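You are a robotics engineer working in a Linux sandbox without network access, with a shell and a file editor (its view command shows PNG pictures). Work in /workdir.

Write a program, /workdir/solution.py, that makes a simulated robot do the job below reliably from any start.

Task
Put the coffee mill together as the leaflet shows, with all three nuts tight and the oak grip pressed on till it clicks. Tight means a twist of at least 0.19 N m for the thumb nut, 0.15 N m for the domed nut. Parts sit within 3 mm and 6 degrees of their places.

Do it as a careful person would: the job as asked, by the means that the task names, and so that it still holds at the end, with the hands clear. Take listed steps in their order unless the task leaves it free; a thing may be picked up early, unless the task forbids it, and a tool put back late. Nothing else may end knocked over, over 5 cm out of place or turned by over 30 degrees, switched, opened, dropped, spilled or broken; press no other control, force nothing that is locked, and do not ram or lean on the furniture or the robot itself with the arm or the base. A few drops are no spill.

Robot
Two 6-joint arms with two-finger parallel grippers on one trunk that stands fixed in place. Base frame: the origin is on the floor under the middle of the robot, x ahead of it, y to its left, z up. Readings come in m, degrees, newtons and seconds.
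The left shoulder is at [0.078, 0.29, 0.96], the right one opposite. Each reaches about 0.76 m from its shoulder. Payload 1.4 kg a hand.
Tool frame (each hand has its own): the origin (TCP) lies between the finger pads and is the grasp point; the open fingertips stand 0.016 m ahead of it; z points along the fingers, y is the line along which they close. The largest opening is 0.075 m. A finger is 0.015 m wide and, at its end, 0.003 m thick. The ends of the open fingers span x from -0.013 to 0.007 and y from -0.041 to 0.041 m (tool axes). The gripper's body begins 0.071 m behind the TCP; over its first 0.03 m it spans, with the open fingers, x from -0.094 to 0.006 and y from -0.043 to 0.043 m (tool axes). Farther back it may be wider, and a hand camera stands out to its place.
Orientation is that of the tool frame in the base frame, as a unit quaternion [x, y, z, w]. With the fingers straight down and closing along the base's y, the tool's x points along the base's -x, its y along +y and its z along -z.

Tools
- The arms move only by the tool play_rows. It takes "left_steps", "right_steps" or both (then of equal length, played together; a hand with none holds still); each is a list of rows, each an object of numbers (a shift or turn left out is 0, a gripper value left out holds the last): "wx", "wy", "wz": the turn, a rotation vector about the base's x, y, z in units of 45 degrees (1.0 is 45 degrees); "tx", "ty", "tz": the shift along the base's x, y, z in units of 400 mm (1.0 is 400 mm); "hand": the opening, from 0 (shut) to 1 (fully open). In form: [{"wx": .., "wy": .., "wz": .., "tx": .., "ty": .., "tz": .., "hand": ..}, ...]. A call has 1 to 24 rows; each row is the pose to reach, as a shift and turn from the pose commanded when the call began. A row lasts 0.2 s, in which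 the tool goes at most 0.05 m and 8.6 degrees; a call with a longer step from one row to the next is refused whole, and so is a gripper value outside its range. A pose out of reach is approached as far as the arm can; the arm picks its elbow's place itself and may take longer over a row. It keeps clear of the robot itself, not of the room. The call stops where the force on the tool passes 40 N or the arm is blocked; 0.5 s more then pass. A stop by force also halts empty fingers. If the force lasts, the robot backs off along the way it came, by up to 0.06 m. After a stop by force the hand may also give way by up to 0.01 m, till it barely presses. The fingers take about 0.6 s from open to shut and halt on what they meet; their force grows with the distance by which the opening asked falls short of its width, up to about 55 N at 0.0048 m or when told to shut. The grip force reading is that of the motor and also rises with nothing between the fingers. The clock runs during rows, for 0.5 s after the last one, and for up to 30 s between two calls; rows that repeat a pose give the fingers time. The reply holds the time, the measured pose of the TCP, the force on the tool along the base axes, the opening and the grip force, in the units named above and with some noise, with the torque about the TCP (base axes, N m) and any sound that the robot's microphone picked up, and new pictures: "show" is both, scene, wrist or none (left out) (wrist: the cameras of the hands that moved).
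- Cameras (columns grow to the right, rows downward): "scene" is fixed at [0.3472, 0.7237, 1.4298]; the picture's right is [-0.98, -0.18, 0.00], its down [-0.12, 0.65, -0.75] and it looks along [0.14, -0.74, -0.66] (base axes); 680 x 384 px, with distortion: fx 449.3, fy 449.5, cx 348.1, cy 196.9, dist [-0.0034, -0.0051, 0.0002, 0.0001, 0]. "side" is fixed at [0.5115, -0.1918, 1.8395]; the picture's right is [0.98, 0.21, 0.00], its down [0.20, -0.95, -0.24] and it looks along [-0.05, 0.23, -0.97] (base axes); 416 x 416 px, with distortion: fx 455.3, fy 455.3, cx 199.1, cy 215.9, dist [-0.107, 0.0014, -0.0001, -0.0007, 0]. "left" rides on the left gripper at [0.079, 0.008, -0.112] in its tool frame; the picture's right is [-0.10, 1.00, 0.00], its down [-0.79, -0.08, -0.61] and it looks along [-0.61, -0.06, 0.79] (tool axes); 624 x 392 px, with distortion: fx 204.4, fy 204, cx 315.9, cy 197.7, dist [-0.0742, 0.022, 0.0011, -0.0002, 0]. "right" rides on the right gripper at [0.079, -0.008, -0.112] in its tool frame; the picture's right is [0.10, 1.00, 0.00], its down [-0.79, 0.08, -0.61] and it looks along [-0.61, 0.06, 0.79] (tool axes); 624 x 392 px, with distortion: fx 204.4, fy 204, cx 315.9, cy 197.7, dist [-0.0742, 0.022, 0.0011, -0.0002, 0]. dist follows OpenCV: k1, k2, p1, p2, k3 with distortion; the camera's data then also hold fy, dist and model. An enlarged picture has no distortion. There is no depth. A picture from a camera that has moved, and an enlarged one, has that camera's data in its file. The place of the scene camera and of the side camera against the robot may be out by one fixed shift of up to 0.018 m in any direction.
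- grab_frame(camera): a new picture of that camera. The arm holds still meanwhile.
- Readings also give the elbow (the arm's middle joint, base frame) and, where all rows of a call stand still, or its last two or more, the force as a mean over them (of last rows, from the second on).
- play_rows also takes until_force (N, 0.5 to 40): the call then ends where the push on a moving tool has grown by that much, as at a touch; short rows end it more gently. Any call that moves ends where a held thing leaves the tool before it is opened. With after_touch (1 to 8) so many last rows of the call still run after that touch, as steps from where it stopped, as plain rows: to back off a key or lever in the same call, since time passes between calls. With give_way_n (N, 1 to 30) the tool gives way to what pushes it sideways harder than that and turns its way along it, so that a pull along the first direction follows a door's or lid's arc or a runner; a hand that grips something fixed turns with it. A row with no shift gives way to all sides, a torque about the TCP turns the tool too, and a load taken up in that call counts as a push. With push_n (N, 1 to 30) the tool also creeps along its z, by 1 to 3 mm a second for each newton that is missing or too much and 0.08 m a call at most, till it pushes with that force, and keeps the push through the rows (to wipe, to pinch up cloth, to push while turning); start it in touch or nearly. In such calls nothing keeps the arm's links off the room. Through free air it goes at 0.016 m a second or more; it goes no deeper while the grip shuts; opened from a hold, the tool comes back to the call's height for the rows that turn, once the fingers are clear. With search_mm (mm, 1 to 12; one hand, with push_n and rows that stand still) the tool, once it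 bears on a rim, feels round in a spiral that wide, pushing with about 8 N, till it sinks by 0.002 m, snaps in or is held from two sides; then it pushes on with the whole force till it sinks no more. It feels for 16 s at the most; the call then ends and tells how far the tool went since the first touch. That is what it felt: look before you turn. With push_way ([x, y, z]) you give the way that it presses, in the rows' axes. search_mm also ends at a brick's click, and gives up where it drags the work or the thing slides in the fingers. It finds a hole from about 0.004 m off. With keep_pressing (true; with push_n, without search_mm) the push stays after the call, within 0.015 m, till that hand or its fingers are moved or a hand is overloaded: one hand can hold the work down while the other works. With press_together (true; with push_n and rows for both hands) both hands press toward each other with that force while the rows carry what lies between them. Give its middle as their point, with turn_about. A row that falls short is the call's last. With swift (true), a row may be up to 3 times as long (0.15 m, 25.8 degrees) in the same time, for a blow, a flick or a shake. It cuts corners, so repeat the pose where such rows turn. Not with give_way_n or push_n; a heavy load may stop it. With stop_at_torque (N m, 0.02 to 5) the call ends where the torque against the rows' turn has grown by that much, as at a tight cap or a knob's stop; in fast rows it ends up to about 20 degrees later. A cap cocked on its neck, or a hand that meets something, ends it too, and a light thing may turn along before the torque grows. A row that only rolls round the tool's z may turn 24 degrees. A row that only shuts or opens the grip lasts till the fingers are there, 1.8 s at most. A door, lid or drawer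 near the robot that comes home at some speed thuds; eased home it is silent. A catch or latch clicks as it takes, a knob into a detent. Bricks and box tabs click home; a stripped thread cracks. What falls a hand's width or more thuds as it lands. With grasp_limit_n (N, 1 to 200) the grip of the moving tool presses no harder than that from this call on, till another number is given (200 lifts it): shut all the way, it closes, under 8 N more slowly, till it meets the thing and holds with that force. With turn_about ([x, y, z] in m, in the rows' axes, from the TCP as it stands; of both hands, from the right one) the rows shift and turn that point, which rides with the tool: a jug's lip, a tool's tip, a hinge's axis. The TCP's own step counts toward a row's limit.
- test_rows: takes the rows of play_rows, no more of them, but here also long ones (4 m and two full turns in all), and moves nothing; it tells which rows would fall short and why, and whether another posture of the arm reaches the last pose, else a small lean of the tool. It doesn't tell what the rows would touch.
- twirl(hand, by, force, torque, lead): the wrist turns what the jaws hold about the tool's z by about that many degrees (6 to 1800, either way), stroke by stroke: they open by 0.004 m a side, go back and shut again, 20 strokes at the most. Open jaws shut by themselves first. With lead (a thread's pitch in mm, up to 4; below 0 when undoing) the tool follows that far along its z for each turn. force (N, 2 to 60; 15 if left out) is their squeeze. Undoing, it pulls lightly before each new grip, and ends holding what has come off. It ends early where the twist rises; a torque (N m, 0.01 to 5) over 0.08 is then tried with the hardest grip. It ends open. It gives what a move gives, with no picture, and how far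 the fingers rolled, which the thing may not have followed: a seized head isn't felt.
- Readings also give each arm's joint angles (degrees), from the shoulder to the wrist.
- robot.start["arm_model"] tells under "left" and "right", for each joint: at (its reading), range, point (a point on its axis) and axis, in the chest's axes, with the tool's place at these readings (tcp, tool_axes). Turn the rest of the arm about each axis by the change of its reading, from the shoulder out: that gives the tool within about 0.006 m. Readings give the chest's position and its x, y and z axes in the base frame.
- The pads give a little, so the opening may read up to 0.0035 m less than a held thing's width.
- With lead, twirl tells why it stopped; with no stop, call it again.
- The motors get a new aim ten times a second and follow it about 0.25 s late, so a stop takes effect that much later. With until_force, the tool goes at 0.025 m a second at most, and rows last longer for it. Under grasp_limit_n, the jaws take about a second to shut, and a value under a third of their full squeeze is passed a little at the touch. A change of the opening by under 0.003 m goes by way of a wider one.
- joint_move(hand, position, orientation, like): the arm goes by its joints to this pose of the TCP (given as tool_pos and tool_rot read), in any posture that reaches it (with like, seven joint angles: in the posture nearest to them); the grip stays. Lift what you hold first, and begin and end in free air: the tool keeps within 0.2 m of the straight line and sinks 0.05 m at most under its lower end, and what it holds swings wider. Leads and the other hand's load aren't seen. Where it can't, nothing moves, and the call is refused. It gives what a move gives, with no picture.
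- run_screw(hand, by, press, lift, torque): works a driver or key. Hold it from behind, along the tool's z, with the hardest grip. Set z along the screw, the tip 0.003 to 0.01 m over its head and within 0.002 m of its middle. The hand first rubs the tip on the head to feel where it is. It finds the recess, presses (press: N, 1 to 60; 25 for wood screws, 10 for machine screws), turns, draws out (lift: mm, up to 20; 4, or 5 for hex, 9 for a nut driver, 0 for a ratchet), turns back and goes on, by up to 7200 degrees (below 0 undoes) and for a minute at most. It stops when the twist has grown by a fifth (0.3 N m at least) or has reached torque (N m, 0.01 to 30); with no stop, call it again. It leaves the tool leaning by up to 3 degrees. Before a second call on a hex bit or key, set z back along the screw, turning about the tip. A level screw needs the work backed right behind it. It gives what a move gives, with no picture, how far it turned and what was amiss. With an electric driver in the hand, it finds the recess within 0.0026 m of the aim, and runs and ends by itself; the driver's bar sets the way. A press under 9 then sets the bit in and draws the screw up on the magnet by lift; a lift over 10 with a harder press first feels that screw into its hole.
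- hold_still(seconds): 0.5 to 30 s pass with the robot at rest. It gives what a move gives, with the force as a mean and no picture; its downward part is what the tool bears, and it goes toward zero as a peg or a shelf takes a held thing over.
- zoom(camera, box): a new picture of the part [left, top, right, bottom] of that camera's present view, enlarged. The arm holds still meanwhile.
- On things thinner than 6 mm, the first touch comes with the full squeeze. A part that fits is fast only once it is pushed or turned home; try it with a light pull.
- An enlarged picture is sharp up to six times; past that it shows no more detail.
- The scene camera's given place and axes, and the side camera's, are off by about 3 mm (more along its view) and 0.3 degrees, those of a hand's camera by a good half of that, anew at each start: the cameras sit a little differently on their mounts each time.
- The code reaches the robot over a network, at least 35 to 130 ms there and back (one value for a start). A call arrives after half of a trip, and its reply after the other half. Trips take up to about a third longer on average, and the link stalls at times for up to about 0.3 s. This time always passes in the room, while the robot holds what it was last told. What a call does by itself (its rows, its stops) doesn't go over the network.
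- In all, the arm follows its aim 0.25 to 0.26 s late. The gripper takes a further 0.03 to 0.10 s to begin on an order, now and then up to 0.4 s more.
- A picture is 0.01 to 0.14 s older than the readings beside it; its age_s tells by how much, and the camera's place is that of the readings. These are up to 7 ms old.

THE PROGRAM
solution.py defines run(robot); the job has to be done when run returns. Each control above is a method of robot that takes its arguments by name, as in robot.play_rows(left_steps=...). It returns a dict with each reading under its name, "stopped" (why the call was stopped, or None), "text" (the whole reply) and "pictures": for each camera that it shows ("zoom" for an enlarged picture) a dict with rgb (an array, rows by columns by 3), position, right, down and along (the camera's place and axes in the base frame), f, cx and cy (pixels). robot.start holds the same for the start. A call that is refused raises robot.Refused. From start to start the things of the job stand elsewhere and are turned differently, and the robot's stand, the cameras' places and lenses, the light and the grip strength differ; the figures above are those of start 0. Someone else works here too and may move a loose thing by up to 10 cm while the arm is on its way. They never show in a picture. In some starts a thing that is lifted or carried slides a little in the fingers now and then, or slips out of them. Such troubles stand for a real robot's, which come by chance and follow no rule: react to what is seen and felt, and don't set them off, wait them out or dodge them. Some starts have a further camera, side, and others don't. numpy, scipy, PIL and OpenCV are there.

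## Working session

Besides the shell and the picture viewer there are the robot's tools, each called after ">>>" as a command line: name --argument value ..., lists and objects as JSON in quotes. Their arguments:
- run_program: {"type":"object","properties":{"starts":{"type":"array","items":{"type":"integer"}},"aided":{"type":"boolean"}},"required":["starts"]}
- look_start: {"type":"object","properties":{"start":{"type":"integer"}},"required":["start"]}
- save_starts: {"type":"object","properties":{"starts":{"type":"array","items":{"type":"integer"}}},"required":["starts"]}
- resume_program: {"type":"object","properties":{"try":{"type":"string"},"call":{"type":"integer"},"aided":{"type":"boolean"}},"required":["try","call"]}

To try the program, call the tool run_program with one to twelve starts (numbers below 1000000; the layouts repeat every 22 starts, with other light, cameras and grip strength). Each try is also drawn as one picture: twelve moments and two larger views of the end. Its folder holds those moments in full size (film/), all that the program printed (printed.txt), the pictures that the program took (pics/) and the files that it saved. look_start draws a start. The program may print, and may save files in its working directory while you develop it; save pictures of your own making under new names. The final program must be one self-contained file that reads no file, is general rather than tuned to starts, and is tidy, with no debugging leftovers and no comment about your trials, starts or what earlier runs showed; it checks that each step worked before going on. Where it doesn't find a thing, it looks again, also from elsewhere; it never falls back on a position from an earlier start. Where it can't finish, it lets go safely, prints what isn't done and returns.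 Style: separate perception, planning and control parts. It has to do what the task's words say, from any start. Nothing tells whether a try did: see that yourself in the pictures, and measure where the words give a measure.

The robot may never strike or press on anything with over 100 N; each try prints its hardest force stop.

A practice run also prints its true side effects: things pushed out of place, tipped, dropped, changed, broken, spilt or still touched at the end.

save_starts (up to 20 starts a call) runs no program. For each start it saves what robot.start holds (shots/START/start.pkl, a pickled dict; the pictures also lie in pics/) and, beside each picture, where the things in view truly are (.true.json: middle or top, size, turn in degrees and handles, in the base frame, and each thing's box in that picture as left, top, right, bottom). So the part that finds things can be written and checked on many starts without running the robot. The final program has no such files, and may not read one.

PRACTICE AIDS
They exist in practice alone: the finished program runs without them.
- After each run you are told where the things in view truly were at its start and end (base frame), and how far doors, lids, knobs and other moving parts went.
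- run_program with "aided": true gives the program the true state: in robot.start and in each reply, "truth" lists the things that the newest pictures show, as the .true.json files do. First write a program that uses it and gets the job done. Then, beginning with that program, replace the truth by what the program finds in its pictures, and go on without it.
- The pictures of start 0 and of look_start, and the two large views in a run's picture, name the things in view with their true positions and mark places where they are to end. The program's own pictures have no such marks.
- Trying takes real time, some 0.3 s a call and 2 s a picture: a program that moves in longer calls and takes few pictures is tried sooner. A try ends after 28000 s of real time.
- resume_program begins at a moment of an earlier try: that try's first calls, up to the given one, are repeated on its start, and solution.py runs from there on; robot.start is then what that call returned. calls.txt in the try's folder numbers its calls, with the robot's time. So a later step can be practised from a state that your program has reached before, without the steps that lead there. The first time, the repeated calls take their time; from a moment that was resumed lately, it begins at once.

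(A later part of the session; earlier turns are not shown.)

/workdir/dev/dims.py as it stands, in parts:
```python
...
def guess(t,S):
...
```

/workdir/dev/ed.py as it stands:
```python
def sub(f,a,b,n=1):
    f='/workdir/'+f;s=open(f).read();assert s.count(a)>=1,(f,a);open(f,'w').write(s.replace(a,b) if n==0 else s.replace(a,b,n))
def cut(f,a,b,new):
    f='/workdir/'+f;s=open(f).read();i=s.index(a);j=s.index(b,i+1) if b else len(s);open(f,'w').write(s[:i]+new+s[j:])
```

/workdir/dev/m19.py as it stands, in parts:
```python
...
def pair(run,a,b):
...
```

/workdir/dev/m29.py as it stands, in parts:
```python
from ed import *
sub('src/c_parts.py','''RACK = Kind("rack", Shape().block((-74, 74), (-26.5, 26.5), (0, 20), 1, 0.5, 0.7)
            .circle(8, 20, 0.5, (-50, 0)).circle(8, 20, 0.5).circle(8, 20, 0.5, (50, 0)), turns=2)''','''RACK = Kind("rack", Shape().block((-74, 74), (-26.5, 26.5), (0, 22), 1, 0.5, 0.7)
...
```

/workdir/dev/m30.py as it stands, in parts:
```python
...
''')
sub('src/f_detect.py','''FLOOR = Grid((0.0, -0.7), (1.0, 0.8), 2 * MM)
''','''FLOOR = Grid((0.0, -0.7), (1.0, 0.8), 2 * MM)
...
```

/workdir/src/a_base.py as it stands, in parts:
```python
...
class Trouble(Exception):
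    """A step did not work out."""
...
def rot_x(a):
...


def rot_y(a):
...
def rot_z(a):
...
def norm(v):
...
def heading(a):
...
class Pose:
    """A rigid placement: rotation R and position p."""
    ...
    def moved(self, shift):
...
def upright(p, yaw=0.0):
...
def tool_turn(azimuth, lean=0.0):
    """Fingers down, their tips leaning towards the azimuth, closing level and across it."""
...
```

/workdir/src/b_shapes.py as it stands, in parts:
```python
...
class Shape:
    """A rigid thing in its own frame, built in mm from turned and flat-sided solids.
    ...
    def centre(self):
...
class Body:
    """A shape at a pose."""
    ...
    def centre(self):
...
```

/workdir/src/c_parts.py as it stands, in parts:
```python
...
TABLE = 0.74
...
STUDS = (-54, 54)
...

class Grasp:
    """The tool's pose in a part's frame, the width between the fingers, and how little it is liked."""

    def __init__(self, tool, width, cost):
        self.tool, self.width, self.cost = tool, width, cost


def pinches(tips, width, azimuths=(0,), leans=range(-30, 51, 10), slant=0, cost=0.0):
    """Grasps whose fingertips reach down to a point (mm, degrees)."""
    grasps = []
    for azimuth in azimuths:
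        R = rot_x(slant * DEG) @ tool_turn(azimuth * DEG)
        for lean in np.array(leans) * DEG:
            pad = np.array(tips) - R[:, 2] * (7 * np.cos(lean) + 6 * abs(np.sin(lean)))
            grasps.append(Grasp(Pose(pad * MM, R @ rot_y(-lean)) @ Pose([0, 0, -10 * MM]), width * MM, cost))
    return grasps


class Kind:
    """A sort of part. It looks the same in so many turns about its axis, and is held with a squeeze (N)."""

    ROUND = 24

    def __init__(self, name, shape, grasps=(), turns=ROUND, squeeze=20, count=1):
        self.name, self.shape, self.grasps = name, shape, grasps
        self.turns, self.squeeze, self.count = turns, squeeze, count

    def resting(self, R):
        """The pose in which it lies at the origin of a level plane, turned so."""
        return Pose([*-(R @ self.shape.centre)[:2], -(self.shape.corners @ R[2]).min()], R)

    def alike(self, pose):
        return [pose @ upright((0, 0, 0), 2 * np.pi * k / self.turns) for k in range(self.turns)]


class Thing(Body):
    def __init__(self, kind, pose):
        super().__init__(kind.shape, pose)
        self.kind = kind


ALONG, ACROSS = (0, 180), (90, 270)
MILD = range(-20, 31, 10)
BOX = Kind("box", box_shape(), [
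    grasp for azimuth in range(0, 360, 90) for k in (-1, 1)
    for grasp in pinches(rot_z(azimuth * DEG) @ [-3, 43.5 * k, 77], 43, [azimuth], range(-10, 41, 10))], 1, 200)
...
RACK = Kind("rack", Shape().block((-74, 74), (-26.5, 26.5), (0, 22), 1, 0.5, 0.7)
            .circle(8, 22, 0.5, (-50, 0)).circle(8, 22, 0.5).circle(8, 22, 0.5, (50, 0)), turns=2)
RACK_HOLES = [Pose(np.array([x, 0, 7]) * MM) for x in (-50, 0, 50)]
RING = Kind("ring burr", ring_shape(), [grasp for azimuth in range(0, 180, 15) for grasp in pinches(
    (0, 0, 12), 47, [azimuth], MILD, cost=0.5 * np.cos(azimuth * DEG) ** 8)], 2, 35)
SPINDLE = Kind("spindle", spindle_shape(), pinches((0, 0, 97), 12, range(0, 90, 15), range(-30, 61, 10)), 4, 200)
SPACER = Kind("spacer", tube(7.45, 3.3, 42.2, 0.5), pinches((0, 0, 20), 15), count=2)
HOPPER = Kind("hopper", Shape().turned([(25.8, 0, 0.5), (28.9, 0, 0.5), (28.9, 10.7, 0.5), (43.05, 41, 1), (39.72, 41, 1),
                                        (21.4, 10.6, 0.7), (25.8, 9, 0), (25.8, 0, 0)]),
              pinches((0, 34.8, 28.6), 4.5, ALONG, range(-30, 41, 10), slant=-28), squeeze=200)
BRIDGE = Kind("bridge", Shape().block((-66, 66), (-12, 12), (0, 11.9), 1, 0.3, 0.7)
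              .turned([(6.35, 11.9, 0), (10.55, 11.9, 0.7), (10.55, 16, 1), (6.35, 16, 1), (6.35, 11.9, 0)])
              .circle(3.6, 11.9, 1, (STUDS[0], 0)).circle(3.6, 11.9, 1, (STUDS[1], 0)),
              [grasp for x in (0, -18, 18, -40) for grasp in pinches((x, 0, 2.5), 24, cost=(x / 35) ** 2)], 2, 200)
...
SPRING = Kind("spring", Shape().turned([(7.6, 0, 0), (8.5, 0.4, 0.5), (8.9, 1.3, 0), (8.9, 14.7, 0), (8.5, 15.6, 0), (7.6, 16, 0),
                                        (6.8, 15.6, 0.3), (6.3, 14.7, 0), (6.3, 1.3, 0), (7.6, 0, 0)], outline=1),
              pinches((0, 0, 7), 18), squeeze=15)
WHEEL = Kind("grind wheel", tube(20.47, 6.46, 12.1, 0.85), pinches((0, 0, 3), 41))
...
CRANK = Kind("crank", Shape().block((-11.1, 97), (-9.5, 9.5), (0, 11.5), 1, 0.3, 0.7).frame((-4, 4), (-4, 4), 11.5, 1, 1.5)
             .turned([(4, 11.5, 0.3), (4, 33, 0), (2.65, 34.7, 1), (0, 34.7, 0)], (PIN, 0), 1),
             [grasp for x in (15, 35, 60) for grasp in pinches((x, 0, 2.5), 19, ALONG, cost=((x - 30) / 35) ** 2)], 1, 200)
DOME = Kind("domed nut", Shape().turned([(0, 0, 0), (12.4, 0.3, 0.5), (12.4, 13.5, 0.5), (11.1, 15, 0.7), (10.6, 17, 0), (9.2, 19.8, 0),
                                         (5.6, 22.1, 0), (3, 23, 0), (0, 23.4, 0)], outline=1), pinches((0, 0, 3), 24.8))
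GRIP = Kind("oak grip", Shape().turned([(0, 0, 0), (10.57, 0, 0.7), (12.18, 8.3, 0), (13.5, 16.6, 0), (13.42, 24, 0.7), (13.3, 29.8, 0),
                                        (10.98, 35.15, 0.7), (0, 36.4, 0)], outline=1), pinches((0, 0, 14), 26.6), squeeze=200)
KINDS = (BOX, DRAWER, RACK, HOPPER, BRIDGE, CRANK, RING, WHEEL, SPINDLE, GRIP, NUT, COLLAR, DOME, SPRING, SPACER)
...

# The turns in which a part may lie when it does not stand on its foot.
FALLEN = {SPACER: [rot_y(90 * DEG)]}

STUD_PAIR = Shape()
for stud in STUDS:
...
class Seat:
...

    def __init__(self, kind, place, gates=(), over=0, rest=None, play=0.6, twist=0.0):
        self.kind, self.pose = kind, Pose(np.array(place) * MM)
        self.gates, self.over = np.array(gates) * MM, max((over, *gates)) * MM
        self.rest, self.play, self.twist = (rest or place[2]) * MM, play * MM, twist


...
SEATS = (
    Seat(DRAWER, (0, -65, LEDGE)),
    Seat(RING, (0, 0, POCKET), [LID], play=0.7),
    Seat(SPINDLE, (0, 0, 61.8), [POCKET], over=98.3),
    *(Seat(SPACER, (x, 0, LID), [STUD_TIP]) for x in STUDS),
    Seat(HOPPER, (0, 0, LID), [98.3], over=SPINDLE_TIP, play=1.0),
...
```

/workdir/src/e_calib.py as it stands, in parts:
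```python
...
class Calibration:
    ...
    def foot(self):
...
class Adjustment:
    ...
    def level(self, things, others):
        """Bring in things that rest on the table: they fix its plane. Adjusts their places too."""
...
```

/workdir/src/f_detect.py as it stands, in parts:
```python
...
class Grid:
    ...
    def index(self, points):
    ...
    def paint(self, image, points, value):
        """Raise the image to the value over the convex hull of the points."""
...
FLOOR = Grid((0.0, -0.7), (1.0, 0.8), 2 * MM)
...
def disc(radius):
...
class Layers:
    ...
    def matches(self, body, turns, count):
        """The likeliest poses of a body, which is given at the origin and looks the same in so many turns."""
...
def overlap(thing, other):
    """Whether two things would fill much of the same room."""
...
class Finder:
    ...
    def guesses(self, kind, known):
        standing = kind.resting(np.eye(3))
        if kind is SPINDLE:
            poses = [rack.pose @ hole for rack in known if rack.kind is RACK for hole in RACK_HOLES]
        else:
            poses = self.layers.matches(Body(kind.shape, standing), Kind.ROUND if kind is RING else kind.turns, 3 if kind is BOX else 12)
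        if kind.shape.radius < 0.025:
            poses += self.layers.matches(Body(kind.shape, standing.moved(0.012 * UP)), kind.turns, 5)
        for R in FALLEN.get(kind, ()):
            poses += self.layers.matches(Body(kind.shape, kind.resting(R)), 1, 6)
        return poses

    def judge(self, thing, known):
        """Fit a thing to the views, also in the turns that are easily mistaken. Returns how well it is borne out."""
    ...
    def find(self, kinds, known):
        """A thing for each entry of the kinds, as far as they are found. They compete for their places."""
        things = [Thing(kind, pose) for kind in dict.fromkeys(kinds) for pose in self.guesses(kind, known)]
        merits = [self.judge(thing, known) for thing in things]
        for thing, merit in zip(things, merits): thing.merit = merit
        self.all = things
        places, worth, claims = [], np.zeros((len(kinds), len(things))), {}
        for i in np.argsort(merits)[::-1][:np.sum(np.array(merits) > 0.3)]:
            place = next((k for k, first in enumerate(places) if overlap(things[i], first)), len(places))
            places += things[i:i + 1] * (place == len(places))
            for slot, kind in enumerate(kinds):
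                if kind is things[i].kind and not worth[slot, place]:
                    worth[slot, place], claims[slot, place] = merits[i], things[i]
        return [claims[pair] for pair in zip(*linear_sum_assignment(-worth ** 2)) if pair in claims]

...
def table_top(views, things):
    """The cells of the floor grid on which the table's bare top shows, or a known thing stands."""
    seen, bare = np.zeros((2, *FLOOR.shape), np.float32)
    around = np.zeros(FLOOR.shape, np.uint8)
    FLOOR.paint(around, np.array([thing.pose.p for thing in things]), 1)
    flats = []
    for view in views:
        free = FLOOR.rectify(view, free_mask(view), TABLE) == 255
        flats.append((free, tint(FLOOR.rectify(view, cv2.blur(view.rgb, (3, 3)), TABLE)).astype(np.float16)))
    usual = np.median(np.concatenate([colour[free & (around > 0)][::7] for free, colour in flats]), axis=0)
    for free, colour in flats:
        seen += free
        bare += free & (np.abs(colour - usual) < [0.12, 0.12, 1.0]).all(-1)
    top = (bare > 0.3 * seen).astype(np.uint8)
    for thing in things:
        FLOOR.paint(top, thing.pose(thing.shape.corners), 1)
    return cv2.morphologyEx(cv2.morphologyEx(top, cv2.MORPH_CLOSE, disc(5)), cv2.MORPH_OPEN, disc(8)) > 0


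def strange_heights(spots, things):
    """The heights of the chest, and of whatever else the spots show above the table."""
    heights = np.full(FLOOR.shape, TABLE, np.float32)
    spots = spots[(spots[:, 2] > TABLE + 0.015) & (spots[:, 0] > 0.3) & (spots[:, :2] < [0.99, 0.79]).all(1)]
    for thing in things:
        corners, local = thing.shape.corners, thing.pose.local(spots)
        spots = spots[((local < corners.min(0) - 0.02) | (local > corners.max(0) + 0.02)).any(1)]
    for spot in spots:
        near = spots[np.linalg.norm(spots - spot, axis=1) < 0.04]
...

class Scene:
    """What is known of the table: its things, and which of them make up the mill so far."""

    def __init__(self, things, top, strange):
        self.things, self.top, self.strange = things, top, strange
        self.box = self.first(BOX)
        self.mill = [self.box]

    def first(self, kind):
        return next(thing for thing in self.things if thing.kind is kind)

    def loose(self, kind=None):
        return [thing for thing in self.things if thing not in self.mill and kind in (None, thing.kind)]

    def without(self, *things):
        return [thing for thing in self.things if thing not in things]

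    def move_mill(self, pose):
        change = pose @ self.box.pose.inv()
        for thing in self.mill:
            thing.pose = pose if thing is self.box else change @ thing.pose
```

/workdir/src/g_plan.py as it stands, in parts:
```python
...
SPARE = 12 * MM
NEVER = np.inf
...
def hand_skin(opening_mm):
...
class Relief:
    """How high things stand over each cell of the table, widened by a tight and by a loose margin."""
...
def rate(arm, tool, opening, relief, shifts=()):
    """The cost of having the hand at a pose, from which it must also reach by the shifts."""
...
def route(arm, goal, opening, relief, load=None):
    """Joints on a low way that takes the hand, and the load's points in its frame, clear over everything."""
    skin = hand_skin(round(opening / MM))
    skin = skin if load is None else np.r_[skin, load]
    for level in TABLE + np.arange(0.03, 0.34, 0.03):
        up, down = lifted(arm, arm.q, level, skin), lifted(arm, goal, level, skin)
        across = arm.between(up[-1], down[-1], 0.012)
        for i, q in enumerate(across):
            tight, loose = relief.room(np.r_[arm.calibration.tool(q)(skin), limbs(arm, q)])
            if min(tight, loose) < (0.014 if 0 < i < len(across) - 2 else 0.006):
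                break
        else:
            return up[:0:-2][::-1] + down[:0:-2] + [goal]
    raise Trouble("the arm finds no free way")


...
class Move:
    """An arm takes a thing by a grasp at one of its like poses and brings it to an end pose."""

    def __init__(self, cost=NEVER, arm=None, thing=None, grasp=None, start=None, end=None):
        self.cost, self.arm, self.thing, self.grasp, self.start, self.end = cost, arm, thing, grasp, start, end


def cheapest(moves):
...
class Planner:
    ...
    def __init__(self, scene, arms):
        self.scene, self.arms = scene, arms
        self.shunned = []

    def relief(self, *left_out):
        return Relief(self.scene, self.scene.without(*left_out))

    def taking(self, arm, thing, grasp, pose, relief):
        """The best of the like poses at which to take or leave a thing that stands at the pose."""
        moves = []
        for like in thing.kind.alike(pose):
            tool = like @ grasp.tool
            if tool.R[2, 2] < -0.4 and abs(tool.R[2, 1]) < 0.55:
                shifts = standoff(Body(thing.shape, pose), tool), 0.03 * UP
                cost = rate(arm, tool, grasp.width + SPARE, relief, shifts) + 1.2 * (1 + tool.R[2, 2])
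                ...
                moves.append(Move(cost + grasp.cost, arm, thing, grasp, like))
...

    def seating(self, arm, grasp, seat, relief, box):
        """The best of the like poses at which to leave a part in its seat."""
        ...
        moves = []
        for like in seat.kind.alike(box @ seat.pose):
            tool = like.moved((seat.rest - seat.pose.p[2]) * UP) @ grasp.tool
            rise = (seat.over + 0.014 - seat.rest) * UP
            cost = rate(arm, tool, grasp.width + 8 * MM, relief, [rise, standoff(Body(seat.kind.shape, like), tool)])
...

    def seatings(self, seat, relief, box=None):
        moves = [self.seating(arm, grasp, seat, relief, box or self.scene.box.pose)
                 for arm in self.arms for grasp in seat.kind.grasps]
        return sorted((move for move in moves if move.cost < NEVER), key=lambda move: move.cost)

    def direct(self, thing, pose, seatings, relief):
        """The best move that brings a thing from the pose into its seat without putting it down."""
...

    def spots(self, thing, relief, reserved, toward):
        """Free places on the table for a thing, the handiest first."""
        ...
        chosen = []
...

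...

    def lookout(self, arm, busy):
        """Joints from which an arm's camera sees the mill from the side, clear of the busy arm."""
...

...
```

View /workdir/dev/v.png

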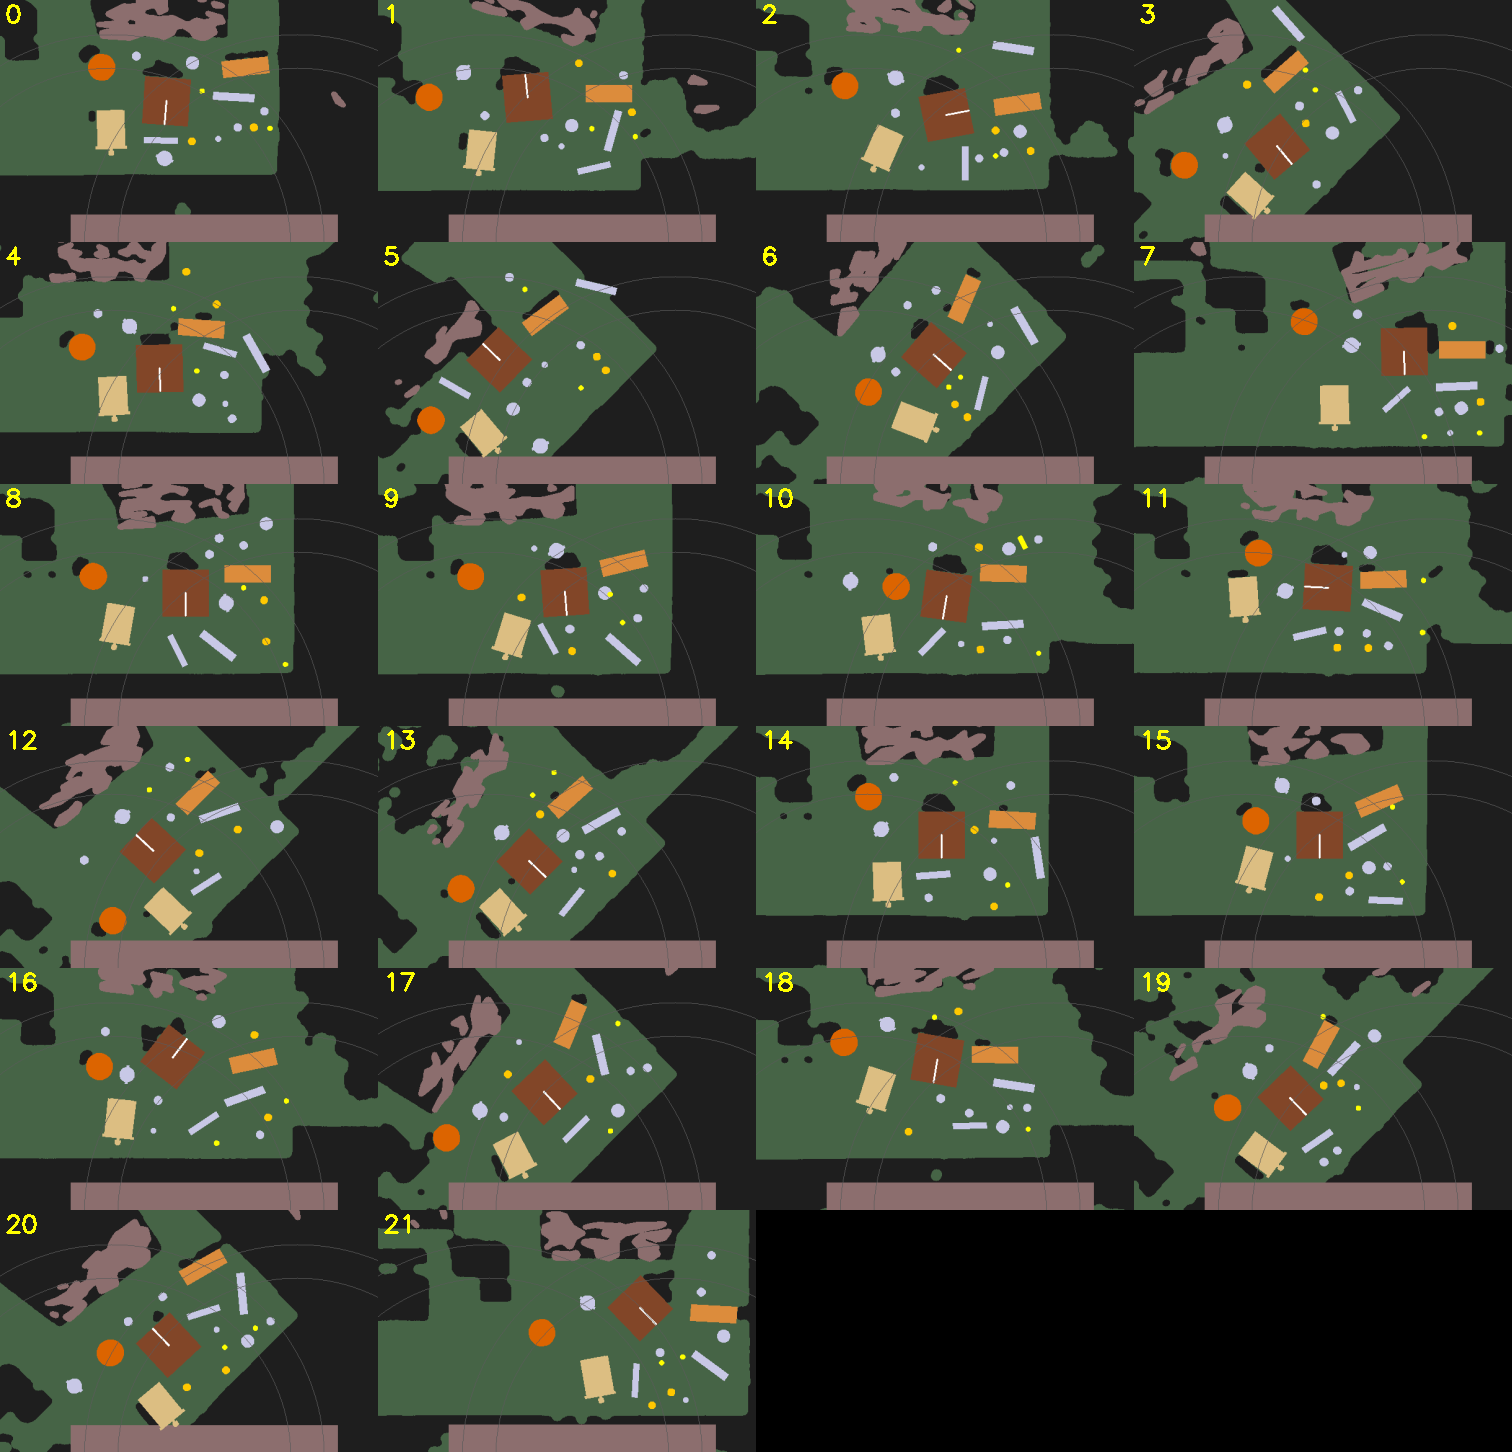

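```bash
cd /workdir/dev; cat > m31.py <<'E'
from ed import *
# ---------------- parts
cut('src/c_parts.py','class Grasp:','ALONG, ACROSS','''class Grasp:
    """The tool's pose in a part's frame, the width between the fingers, and how little it is liked.

    A rough grasp serves to move a part about the table, but not to fit it."""

    def __init__(self, tool, width, cost=0.0, rough=False):
        self.tool, self.width, self.cost, self.rough = tool, width, cost, rough


def pinches(tips, width, azimuths=(0,), leans=range(-30, 51, 10), slant=0, cost=0.0, rough=False):
    """Grasps whose fingertips reach down to a point (mm, degrees)."""
    grasps = []
    for azimuth in azimuths:
        R = rot_x(slant * DEG) @ tool_turn(azimuth * DEG)
        for lean in np.array(leans) * DEG:
            pad = np.array(tips) - R[:, 2] * (7 * np.cos(lean) + 6 * abs(np.sin(lean)))
            grasps.append(Grasp(Pose(pad * MM, R @ rot_y(-lean)) @ Pose([0, 0, -10 * MM]), width * MM, cost, rough))
    return grasps


class Kind:
    """A sort of part. It looks the same in so many turns about its axis, and is held with a squeeze (N).

    Its rests are the ways in which it can lie on a level plane, the first one on its foot."""

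    ROUND = 24

    def __init__(self, name, shape, grasps=(), turns=ROUND, squeeze=20, count=1, reversible=False):
        self.name, self.shape, self.grasps = name, shape, list(grasps)
        self.turns, self.squeeze, self.count = turns, squeeze, count
        self.rests = [self.resting(np.eye(3))]
        self.likes = [upright((0, 0, 0), 2 * np.pi * k / turns) for k in range(turns)]
        if reversible:
            self.likes += [Pose(2 * shape.centre * UP, rot_x(np.pi)) @ like for like in self.likes]

    def alike(self, pose):
        return [pose @ like for like in self.likes]

    def resting(self, R):
        return Pose([*-(R @ self.shape.centre)[:2], -(self.shape.corners @ R[2]).min()], R)

    def may_lie(self, R, point, width, leans=range(-40, 51, 10)):
        """Add a rest, and grasps across it round a point of the part (mm)."""
        rest = self.resting(R)
        x, y, z = rest(np.array(point) * MM) / MM
        self.rests.append(rest)
        self.grasps += [Grasp(rest.inv() @ grasp.tool, grasp.width, 0.3)
                        for grasp in pinches((x, y, max(z - 8, 2.5)), width, ALONG, leans)]

    def settled(self, pose, level=TABLE):
        """The pose nearest to this one in which the part rests on a level."""
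        up = max((rest.R[2] @ like.R for rest in self.rests for like in self.likes), key=lambda up: up @ pose.R[2])
        R = pose.R @ Rotation.align_vectors([pose.R[2]], [up])[0].as_matrix()
        return self.resting(R).moved([*pose(self.shape.centre)[:2], level])


class Thing(Body):
    """A part at a pose. Its merit tells how surely it was recognised."""

    def __init__(self, kind, pose):
        super().__init__(kind.shape, pose)
        self.kind, self.merit = kind, 1.0


''')
sub('src/c_parts.py','''    (0, 0, 12), 47, [azimuth], MILD, cost=0.5 * np.cos(azimuth * DEG) ** 8)], 2, 35)''','''    (0, 0, 12), 47, [azimuth], MILD, cost=0.5 * np.cos(azimuth * DEG) ** 8)]
    + pinches((0, 0, 10), 47, range(0, 180, 15), (40, 50), rough=True), 2, 35)''')
sub('src/c_parts.py','pinches((0, 0, 20), 15), count=2)','''
              pinches((0, 0, 20), 15) + pinches((0, 0, 29), 15, leans=(54, 57, 60), rough=True), count=2, reversible=True)''')
sub('src/c_parts.py','0.5), \n','0.5),\n')
sub('src/c_parts.py','pinches((0, 0, 7), 18), squeeze=15)','pinches((0, 0, 7), 18), squeeze=15, reversible=True)')
cut('src/c_parts.py','# The turns in which a part','STUD_PAIR = Shape()','''SPACER.may_lie(rot_y(90 * DEG), (0, 0, 24), 15)
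SPINDLE.may_lie(rot_y(94.5 * DEG), (0, 0, 100), 12)
SPRING.may_lie(rot_y(90 * DEG), (0, 0, 10), 18)
GRIP.may_lie(rot_y(90 * DEG), (0, 0, 21), 27)
DOME.may_lie(rot_y(90 * DEG), (0, 0, 10), 24.8)

# Where a fingertip bears best on the long parts when it draws them over the table.
HOLDS = {BRIDGE: [(STUDS[0], 0, 11.9), (0, 0, 16), (STUDS[1], 0, 11.9)], CRANK: [(0, 0, 11.5), (35, 0, 11.5), (65, 0, 11.5)]}

''')
sub('src/c_parts.py','''    def __init__(self, kind, place, gates=(), over=0, rest=None, play=0.6, twist=0.0):
        self.kind, self.pose = kind, Pose(np.array(place) * MM)
''','''    def __init__(self, kind, place, gates=(), over=0, rest=None, play=0.6, twist=0.0):
        self.kind, self.pose = kind, Pose(np.array(place) * MM)
''')
# ---------------- detect
sub('src/f_detect.py','standing = kind.resting(np.eye(3))','standing, *fallen = kind.rests')
sub('src/f_detect.py','''        for R in FALLEN.get(kind, ()):
            poses += self.layers.matches(Body(kind.shape, kind.resting(R)), 1, 6)
''','''        for rest in fallen:
            poses += self.layers.matches(Body(kind.shape, rest), 1, 5)
''')
sub('src/f_detect.py','''        merits = [self.judge(thing, known) for thing in things]
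        for thing, merit in zip(things, merits): thing.merit = merit
        self.all = things
        places, worth, claims = [], np.zeros((len(kinds), len(things))), {}
        for i in np.argsort(merits)[::-1][:np.sum(np.array(merits) > 0.3)]:
            place = next((k for k, first in enumerate(places) if overlap(things[i], first)), len(places))
            places += things[i:i + 1] * (place == len(places))
            for slot, kind in enumerate(kinds):
                if kind is things[i].kind and not worth[slot, place]:
                    worth[slot, place], claims[slot, place] = merits[i], things[i]
''','''        for thing in things:
            thing.merit = self.judge(thing, known)
        self.all = things
        things = [thing for thing in things if thing.merit > (0.3 if thing.shape.radius > 0.04 else 0.5)]
        places, worth, claims = [], np.zeros((len(kinds), len(things))), {}
        for thing in sorted(things, key=lambda thing: -thing.merit):
            place = next((k for k, first in enumerate(places) if overlap(thing, first)), len(places))
            if place == len(places):
                places.append(thing)
            for slot, kind in enumerate(kinds):
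                if kind is thing.kind and not worth[slot, place]:
                    worth[slot, place], claims[slot, place] = thing.merit, thing
''')
cut('src/f_detect.py','class Scene:',None,'''class Scene:
    """What is known of the table: its things, and which of them have their seats in the mill so far."""

    def __init__(self, things, top, strange):
        self.things, self.top, self.strange = [], top, strange
        self.seated = {}
        self.adopt(things)
        self.box = self.first(BOX)

    @property
    def mill(self):
        return [self.box, *self.seated.values()]

    def first(self, kind):
        return next(thing for thing in self.things if thing.kind is kind)

    def loose(self, kind=None):
        mill = self.mill
        return [thing for thing in self.things if thing not in mill and kind in (None, thing.kind)]

    def without(self, *things):
        return [thing for thing in self.things if thing not in things]

    def missing(self):
        """A kind for each part whose place is not known."""
        return [kind for kind in KINDS for _ in range(kind.count - sum(thing.kind is kind for thing in self.things))]

    def adopt(self, found):
        """Take in things that were found; of too many of a kind, the least sure ones go."""
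        for thing in found:
            thing.pose = self.resting(thing)
        ranked = sorted(self.things + found, key=lambda thing: -thing.merit)
        self.things = [thing for kind in KINDS for thing in [other for other in ranked if other.kind is kind][:kind.count]]

    @staticmethod
    def resting(thing):
        """The pose of a thing at rest, on the table or on what it was seen to stand on."""
        lowest = thing.pose(thing.shape.corners)[:, 2].min()
        if thing.kind is SPINDLE and thing.pose.tilt < 20 * DEG:
            return thing.kind.settled(thing.pose, TABLE + RACK_HOLES[0].p[2])
        return thing.kind.settled(thing.pose, lowest if lowest > TABLE + 7 * MM else TABLE)

    def move_mill(self, pose):
        change = pose @ self.box.pose.inv()
        for thing in self.mill:
            thing.pose = pose if thing is self.box else change @ thing.pose
''')
# ---------------- plan
sub('src/g_plan.py','for level in TABLE + np.arange(0.03, 0.34, 0.03):','for level in TABLE + np.arange(0.06 if load is None else 0.03, 0.34, 0.03):')
sub('src/g_plan.py','''    """An arm takes a thing by a grasp at one of its like poses and brings it to an end pose."""
''','''    """An arm takes a thing by a grasp at one of its like poses and brings it to an end pose.

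    With a grasp of no width, it draws the thing there under a fingertip."""
''')
sub('src/g_plan.py','''        self.shunned = []

    def relief(self, *left_out):
        return Relief(self.scene, self.scene.without(*left_out))
''','''        self.shunned, self.site = [], None
        self.reserved = np.zeros(FLOOR.shape, np.uint8)

    def relief(self, *left_out):
        return Relief(self.scene, self.scene.without(*left_out))

    def fixed(self):
        """The things that cannot be put aside."""
        return [thing for thing in self.scene.things if thing in self.scene.mill or thing.kind in (RACK, SPINDLE)]

    def box_site(self):
        return self.site or self.scene.box.pose

    def seat_of(self, thing):
        return next(seat for seat in SEATS if seat.kind is thing.kind and seat not in self.scene.seated)

    def later(self, thing, crowded):
        """The relief when a thing's turn comes, with or without the loose parts that are still there then."""
        turn = max(k for k, seat in enumerate(SEATS) if seat.kind is thing.kind)
        fitted = [seat for seat in SEATS[:turn] if seat.kind is not thing.kind]
        mill = [Body(BOX.shape, self.box_site())] + [Body(seat.kind.shape, self.box_site() @ seat.pose) for seat in fitted]
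        left = [other for other in self.scene.loose() if other is not thing and all(other.kind is not seat.kind for seat in fitted)]
        return Relief(self.scene, mill + [other for other in left if crowded or other.kind in (RACK, SPINDLE)])
''')
sub('src/g_plan.py','''        for like in thing.kind.alike(pose):
            tool = like @ grasp.tool
            if tool.R[2, 2] < -0.4 and abs(tool.R[2, 1]) < 0.55:
''','''        for like in thing.kind.alike(pose):
            tool = like @ grasp.tool
            if tool.R[2, 2] < -0.4 and abs(tool.R[2, 1]) < (0.55 if thing.kind is HOPPER else 0.13 + grasp.rough * 0.2):
''')
sub('src/g_plan.py','''    def seating(self, arm''','''    def takings(self, thing, relief):
        moves = [self.taking(arm, thing, grasp, thing.pose, relief) for arm in self.arms for grasp in thing.kind.grasps]
        return sorted((move for move in moves if move.cost < NEVER), key=lambda move: move.cost)

    def places(self, seat, box):
        """The like poses of a seat. The crank goes on as the spindle's square stands."""
        if seat.kind is CRANK and SEATS[2] in self.scene.seated:
            return SPINDLE.alike(box @ seat.pose @ upright((0, 0, 0), (self.scene.box.pose.inv() @ self.scene.first(SPINDLE).pose).yaw))
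        return seat.kind.alike(box @ seat.pose)

    def seating(self, arm''')
sub('src/g_plan.py','''        for like in seat.kind.alike(box @ seat.pose):
            tool = like.moved((seat.rest - seat.pose.p[2]) * UP) @ grasp.tool
''','''        for like in self.places(seat, box):
            tool = like.moved((seat.rest - seat.pose.p[2]) * UP) @ grasp.tool
            if tool.R[2, 2] > -0.4:
                continue
''')
sub('src/g_plan.py','for arm in self.arms for grasp in seat.kind.grasps]','for arm in self.arms for grasp in seat.kind.grasps if not grasp.rough]')
cut('src/g_plan.py','    def spots(','    def lookout(','''    def space(self, relief, reserved=0):
        """How far each cell lies from anything that stands on the table, from its edge, or from reserved cells."""
        free = self.scene.top & (relief.heights < TABLE + MM) & (reserved == 0)
        return cv2.distanceTransform(free.astype(np.uint8), cv2.DIST_L2, 5) * FLOOR.cell

    def spots(self, thing, rests, relief, reserved, toward):
        """Free places on the table for a thing, the handiest first: the poses that it may have at each."""
        space = self.space(relief, reserved)
        edge = cv2.distanceTransform(self.scene.top.astype(np.uint8), cv2.DIST_L2, 5) * FLOOR.cell
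        half = np.ptp(rests[-1](thing.shape.corners), axis=0)[:2] / 2
        rows, columns = np.mgrid[:FLOOR.shape[0]:8, :FLOOR.shape[1]:8].reshape(2, -1)
        places, gap = FLOOR.place(rows, columns), space[rows, columns] - half.min()
        away = np.linalg.norm(places - toward.model.base[:2], axis=1)
        liking = (np.abs(away - 0.36) / 0.1 + np.linalg.norm(places - thing.pose.p[:2], axis=1) / 0.25
                  + np.exp(-(gap - half.max() + half.min()) / 0.03) + 2 * np.exp(-(edge[rows, columns] - half.min()) / 0.03))
        chosen = []
        for i in np.argsort(liking):
            if gap[i] < 0.012 or any(norm(places[i] - other) < 0.04 for other in chosen):
                continue
            poses = [upright([*places[i], TABLE], yaw) @ rest for rest in rests
                     for yaw in np.arange(0, 2 * np.pi / (1 if rest.tilt else thing.kind.turns) - 1e-6, np.pi / 6)]
            poses = [pose for pose in poses if space[FLOOR.index(pose(thing.shape.skin[::3]))].min() > 0.01]
            if poses:
                chosen.append(places[i])
                yield poses

    def onward(self, thing, pose, seatings, later):
        """The cost of seating a thing from a pose; where that takes further moves, a guess."""
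        cost = self.direct(thing, pose, seatings[:12], later).cost
        if pose.tilt < 0.1 or thing.kind is SPINDLE:
            return min(cost, 8 + 10 * norm(pose.p[:2] - seatings[0].arm.model.base[:2]))
        raising = [grasp for grasp in thing.kind.grasps if grasp.tool.R[2, 2] < -0.6]
        return min(cost, 20, 12 + cheapest(self.taking(arm, thing, grasp, pose, later) for arm in self.arms for grasp in raising).cost)

    def staging(self, thing, takings, relief, reserved):
        """The best move that puts a thing down elsewhere, counting the cost of seating it from there."""
        if not takings:
            return Move()
        later = self.later(thing, True)
        seatings = self.seatings(self.seat_of(thing), self.later(thing, False), self.box_site()) or takings
        standing, *fallen = thing.kind.rests
        rests = fallen if thing.kind is SPINDLE else [standing] + fallen * (abs(thing.pose.R[2, 2]) < 0.9)
        best, tried = Move(), 0
        for poses in islice(self.spots(thing, rests, relief, reserved | self.reserved, seatings[0].arm), 60):
            for pose in poses:
                first = Move()
                for taking in takings:
                    if taking.cost < first.cost:
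                        leaving = self.taking(taking.arm, thing, taking.grasp, pose.moved(2 * MM * UP), relief)
                        first = cheapest([first, Move(taking.cost + leaving.cost, taking.arm, thing, taking.grasp, taking.start, leaving.start)])
                if first.cost < best.cost:
                    first.cost += self.onward(thing, pose, seatings, later)
                    best = cheapest([best, first])
            tried += best.cost < NEVER
            if tried > (3 if best.cost < 8 else 12):
                break
        return best

    def raking(self, thing, relief):
        """The best stroke by which a fingertip, pressed on a thing, draws it nearer."""
        skin = thing.pose(thing.shape.skin[::2])
        holds = thing.pose(np.array(HOLDS[thing.kind]) * MM) if thing.kind in HOLDS else [[*thing.centre[:2], skin[:, 2].max()]]
        space = cv2.distanceTransform((relief.heights < skin[:, 2].min() + MM).astype(np.uint8), cv2.DIST_L2, 5) * FLOOR.cell
        tips = np.array([(x, y, 0.016) for x in (-0.007, 0.0055) for y in (-0.003, 0.003)])
        best = Move()
        for arm, hold in product(self.arms, np.array(holds)):
            out = np.arctan2(*(hold - arm.model.base)[1::-1])
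            shifts = []
            for way, length in product(np.arange(-75, 76, 15) * DEG, (0.025, 0.05, 0.08)):
                shift = -length * heading(out + way)
                if min(space[FLOOR.index(skin + share * shift)].min() for share in (0.3, 0.6, 1)) > 0.003:
                    off = 1 - self.scene.top[FLOOR.index(skin + shift)].mean()
                    shifts.append((3 - 30 * length * np.cos(way) + off + 3 * norm(hold - arm.model.base), shift))
            for aside, lean, roll in np.array([*product((-24, -12, 0, 12, 24), range(30, 76, 4), (-100, -70, 70, 100))]) * DEG:
                R = tool_turn(out + aside, lean) @ rot_z(roll)
                tool = Pose(hold - R @ tips[(tips @ R[2]).argmin()], R)
                start = rate(arm, tool, 0, relief, [0.025 * UP, 0.003 * heading(out)]) + lean
                for cost, shift in sorted(shifts, key=lambda pair: pair[0]):
                    if start + cost >= best.cost:
                        break
                    if all(rate(arm, tool.moved(share * shift), 0, relief) < NEVER for share in (1, 0.5)):
                        best = Move(start + cost, arm, thing, Grasp(thing.pose.inv() @ tool, 0), thing.pose, thing.pose.moved(shift))
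        return best

    def shifting(self, thing, relief, reserved=0):
        """The best move that brings a thing to a handier place."""
        move = self.staging(thing, self.takings(thing, relief), relief, reserved)
        return move if move.arm or thing.kind is SPINDLE else self.raking(thing, relief)

    def setting_down(self, arm):
        """The best way to be rid of what an arm holds."""
        held = Move(0, arm, arm.load, Grasp(arm.hold.inv(), arm.opening + MM, rough=True))
        return self.staging(arm.load, [held], self.relief(arm.load), 0)

    def trace(self, move):
        """The cells that the hand needs low over the table to start a move, and that a drawn thing passes."""
        cells = np.zeros(FLOOR.shape, np.uint8)
        for pose in (move.start, move.end) if move.grasp.width == 0 else (move.start,):
            points = (pose @ move.grasp.tool)(hand_skin(round((move.grasp.width + SPARE) / MM)))
            cells[FLOOR.index(points[points[:, 2] < TABLE + 0.052])] = 1
        if move.grasp.width == 0:
            FLOOR.paint(cells, np.r_[move.start(move.thing.shape.corners), move.end(move.thing.shape.corners)], 1)
        return cv2.dilate(cells, disc(4))

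    def next_move(self, seat):
        """The move that brings a part nearer to this seat, and whether it ends there."""
        things = self.scene.loose(seat.kind)
        seatings = self.seatings(seat, self.relief(*things))
        if not seatings:
            raise Trouble(f"no arm reaches the place of the {seat.kind.name}")
        reliefs = [self.relief(thing) for thing in things]
        move = cheapest(self.direct(thing, thing.pose, seatings, relief) for thing, relief in zip(things, reliefs))
        if move.cost > seatings[0].cost + 2.5:
            other = cheapest(self.staging(thing, self.takings(thing, relief), relief, 0) for thing, relief in zip(things, reliefs))
            if other.cost + 1.5 < move.cost:
                return other, False
        return move, True

''')
E
python m31.py; sed -n '/^SPACER/,+2p' ../src/c_parts.py
```

```text
SPACER = Kind("spacer", tube(7.45, 3.3, 42.2, 0.5),
              pinches((0, 0, 20), 15) + pinches((0, 0, 29), 15, leans=(54, 57, 60), rough=True), count=2, reversible=True)
HOPPER = Kind("hopper", Shape().turned([(25.8, 0, 0.5), (28.9, 0, 0.5), (28.9, 10.7, 0.5), (43.05, 41, 1), (39.72, 41, 1),
SPACER.may_lie(rot_y(90 * DEG), (0, 0, 24), 15)
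SPINDLE.may_lie(rot_y(94.5 * DEG), (0, 0, 100), 12)
SPRING.may_lie(rot_y(90 * DEG), (0, 0, 10), 18)
```

```bash
cd /workdir; sed -n '/def lookout/,/def lift_off/p' src/g_plan.py | head -3; grep -n "mill.append\|self.reserved\|next_move\|staging(" src/*.py
```

```text
    def lookout(self, arm, busy):
        """Joints from which an arm's camera sees the mill from the side, clear of the busy arm."""
        mill = self.scene.box.pose.p
src/g_plan.py:132:        self.reserved = np.zeros(FLOOR.shape, np.uint8)
src/g_plan.py:246:    def staging(self, thing, takings, relief, reserved):
src/g_plan.py:255:        for poses in islice(self.spots(thing, rests, relief, reserved | self.reserved, seatings[0].arm), 60):
src/g_plan.py:298:        move = self.staging(thing, self.takings(thing, relief), relief, reserved)
src/g_plan.py:304:        return self.staging(arm.load, [held], self.relief(arm.load), 0)
src/g_plan.py:316:    def next_move(self, seat):
src/g_plan.py:325:            other = cheapest(self.staging(thing, self.takings(thing, relief), relief, 0) for thing, relief in zip(things, reliefs))
src/j_job.py:12:        self.reserved = np.zeros(FLOOR.shape, np.uint8)
src/j_job.py:41:        self.reserved = planner.swept(plan.end)
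src/j_job.py:42:        for thing in sorted(planner.in_the_way(self.reserved), key=lambda thing: -thing.pose.p[2]):
src/j_job.py:46:            move = planner.staging(thing, seatings, seatings[0].arm, self.reserved, relief)
src/j_job.py:59:            move, seats = worker.planner.next_move(seat, self.reserved)
src/j_job.py:70:        self.scene.mill.append(move.thing)
```

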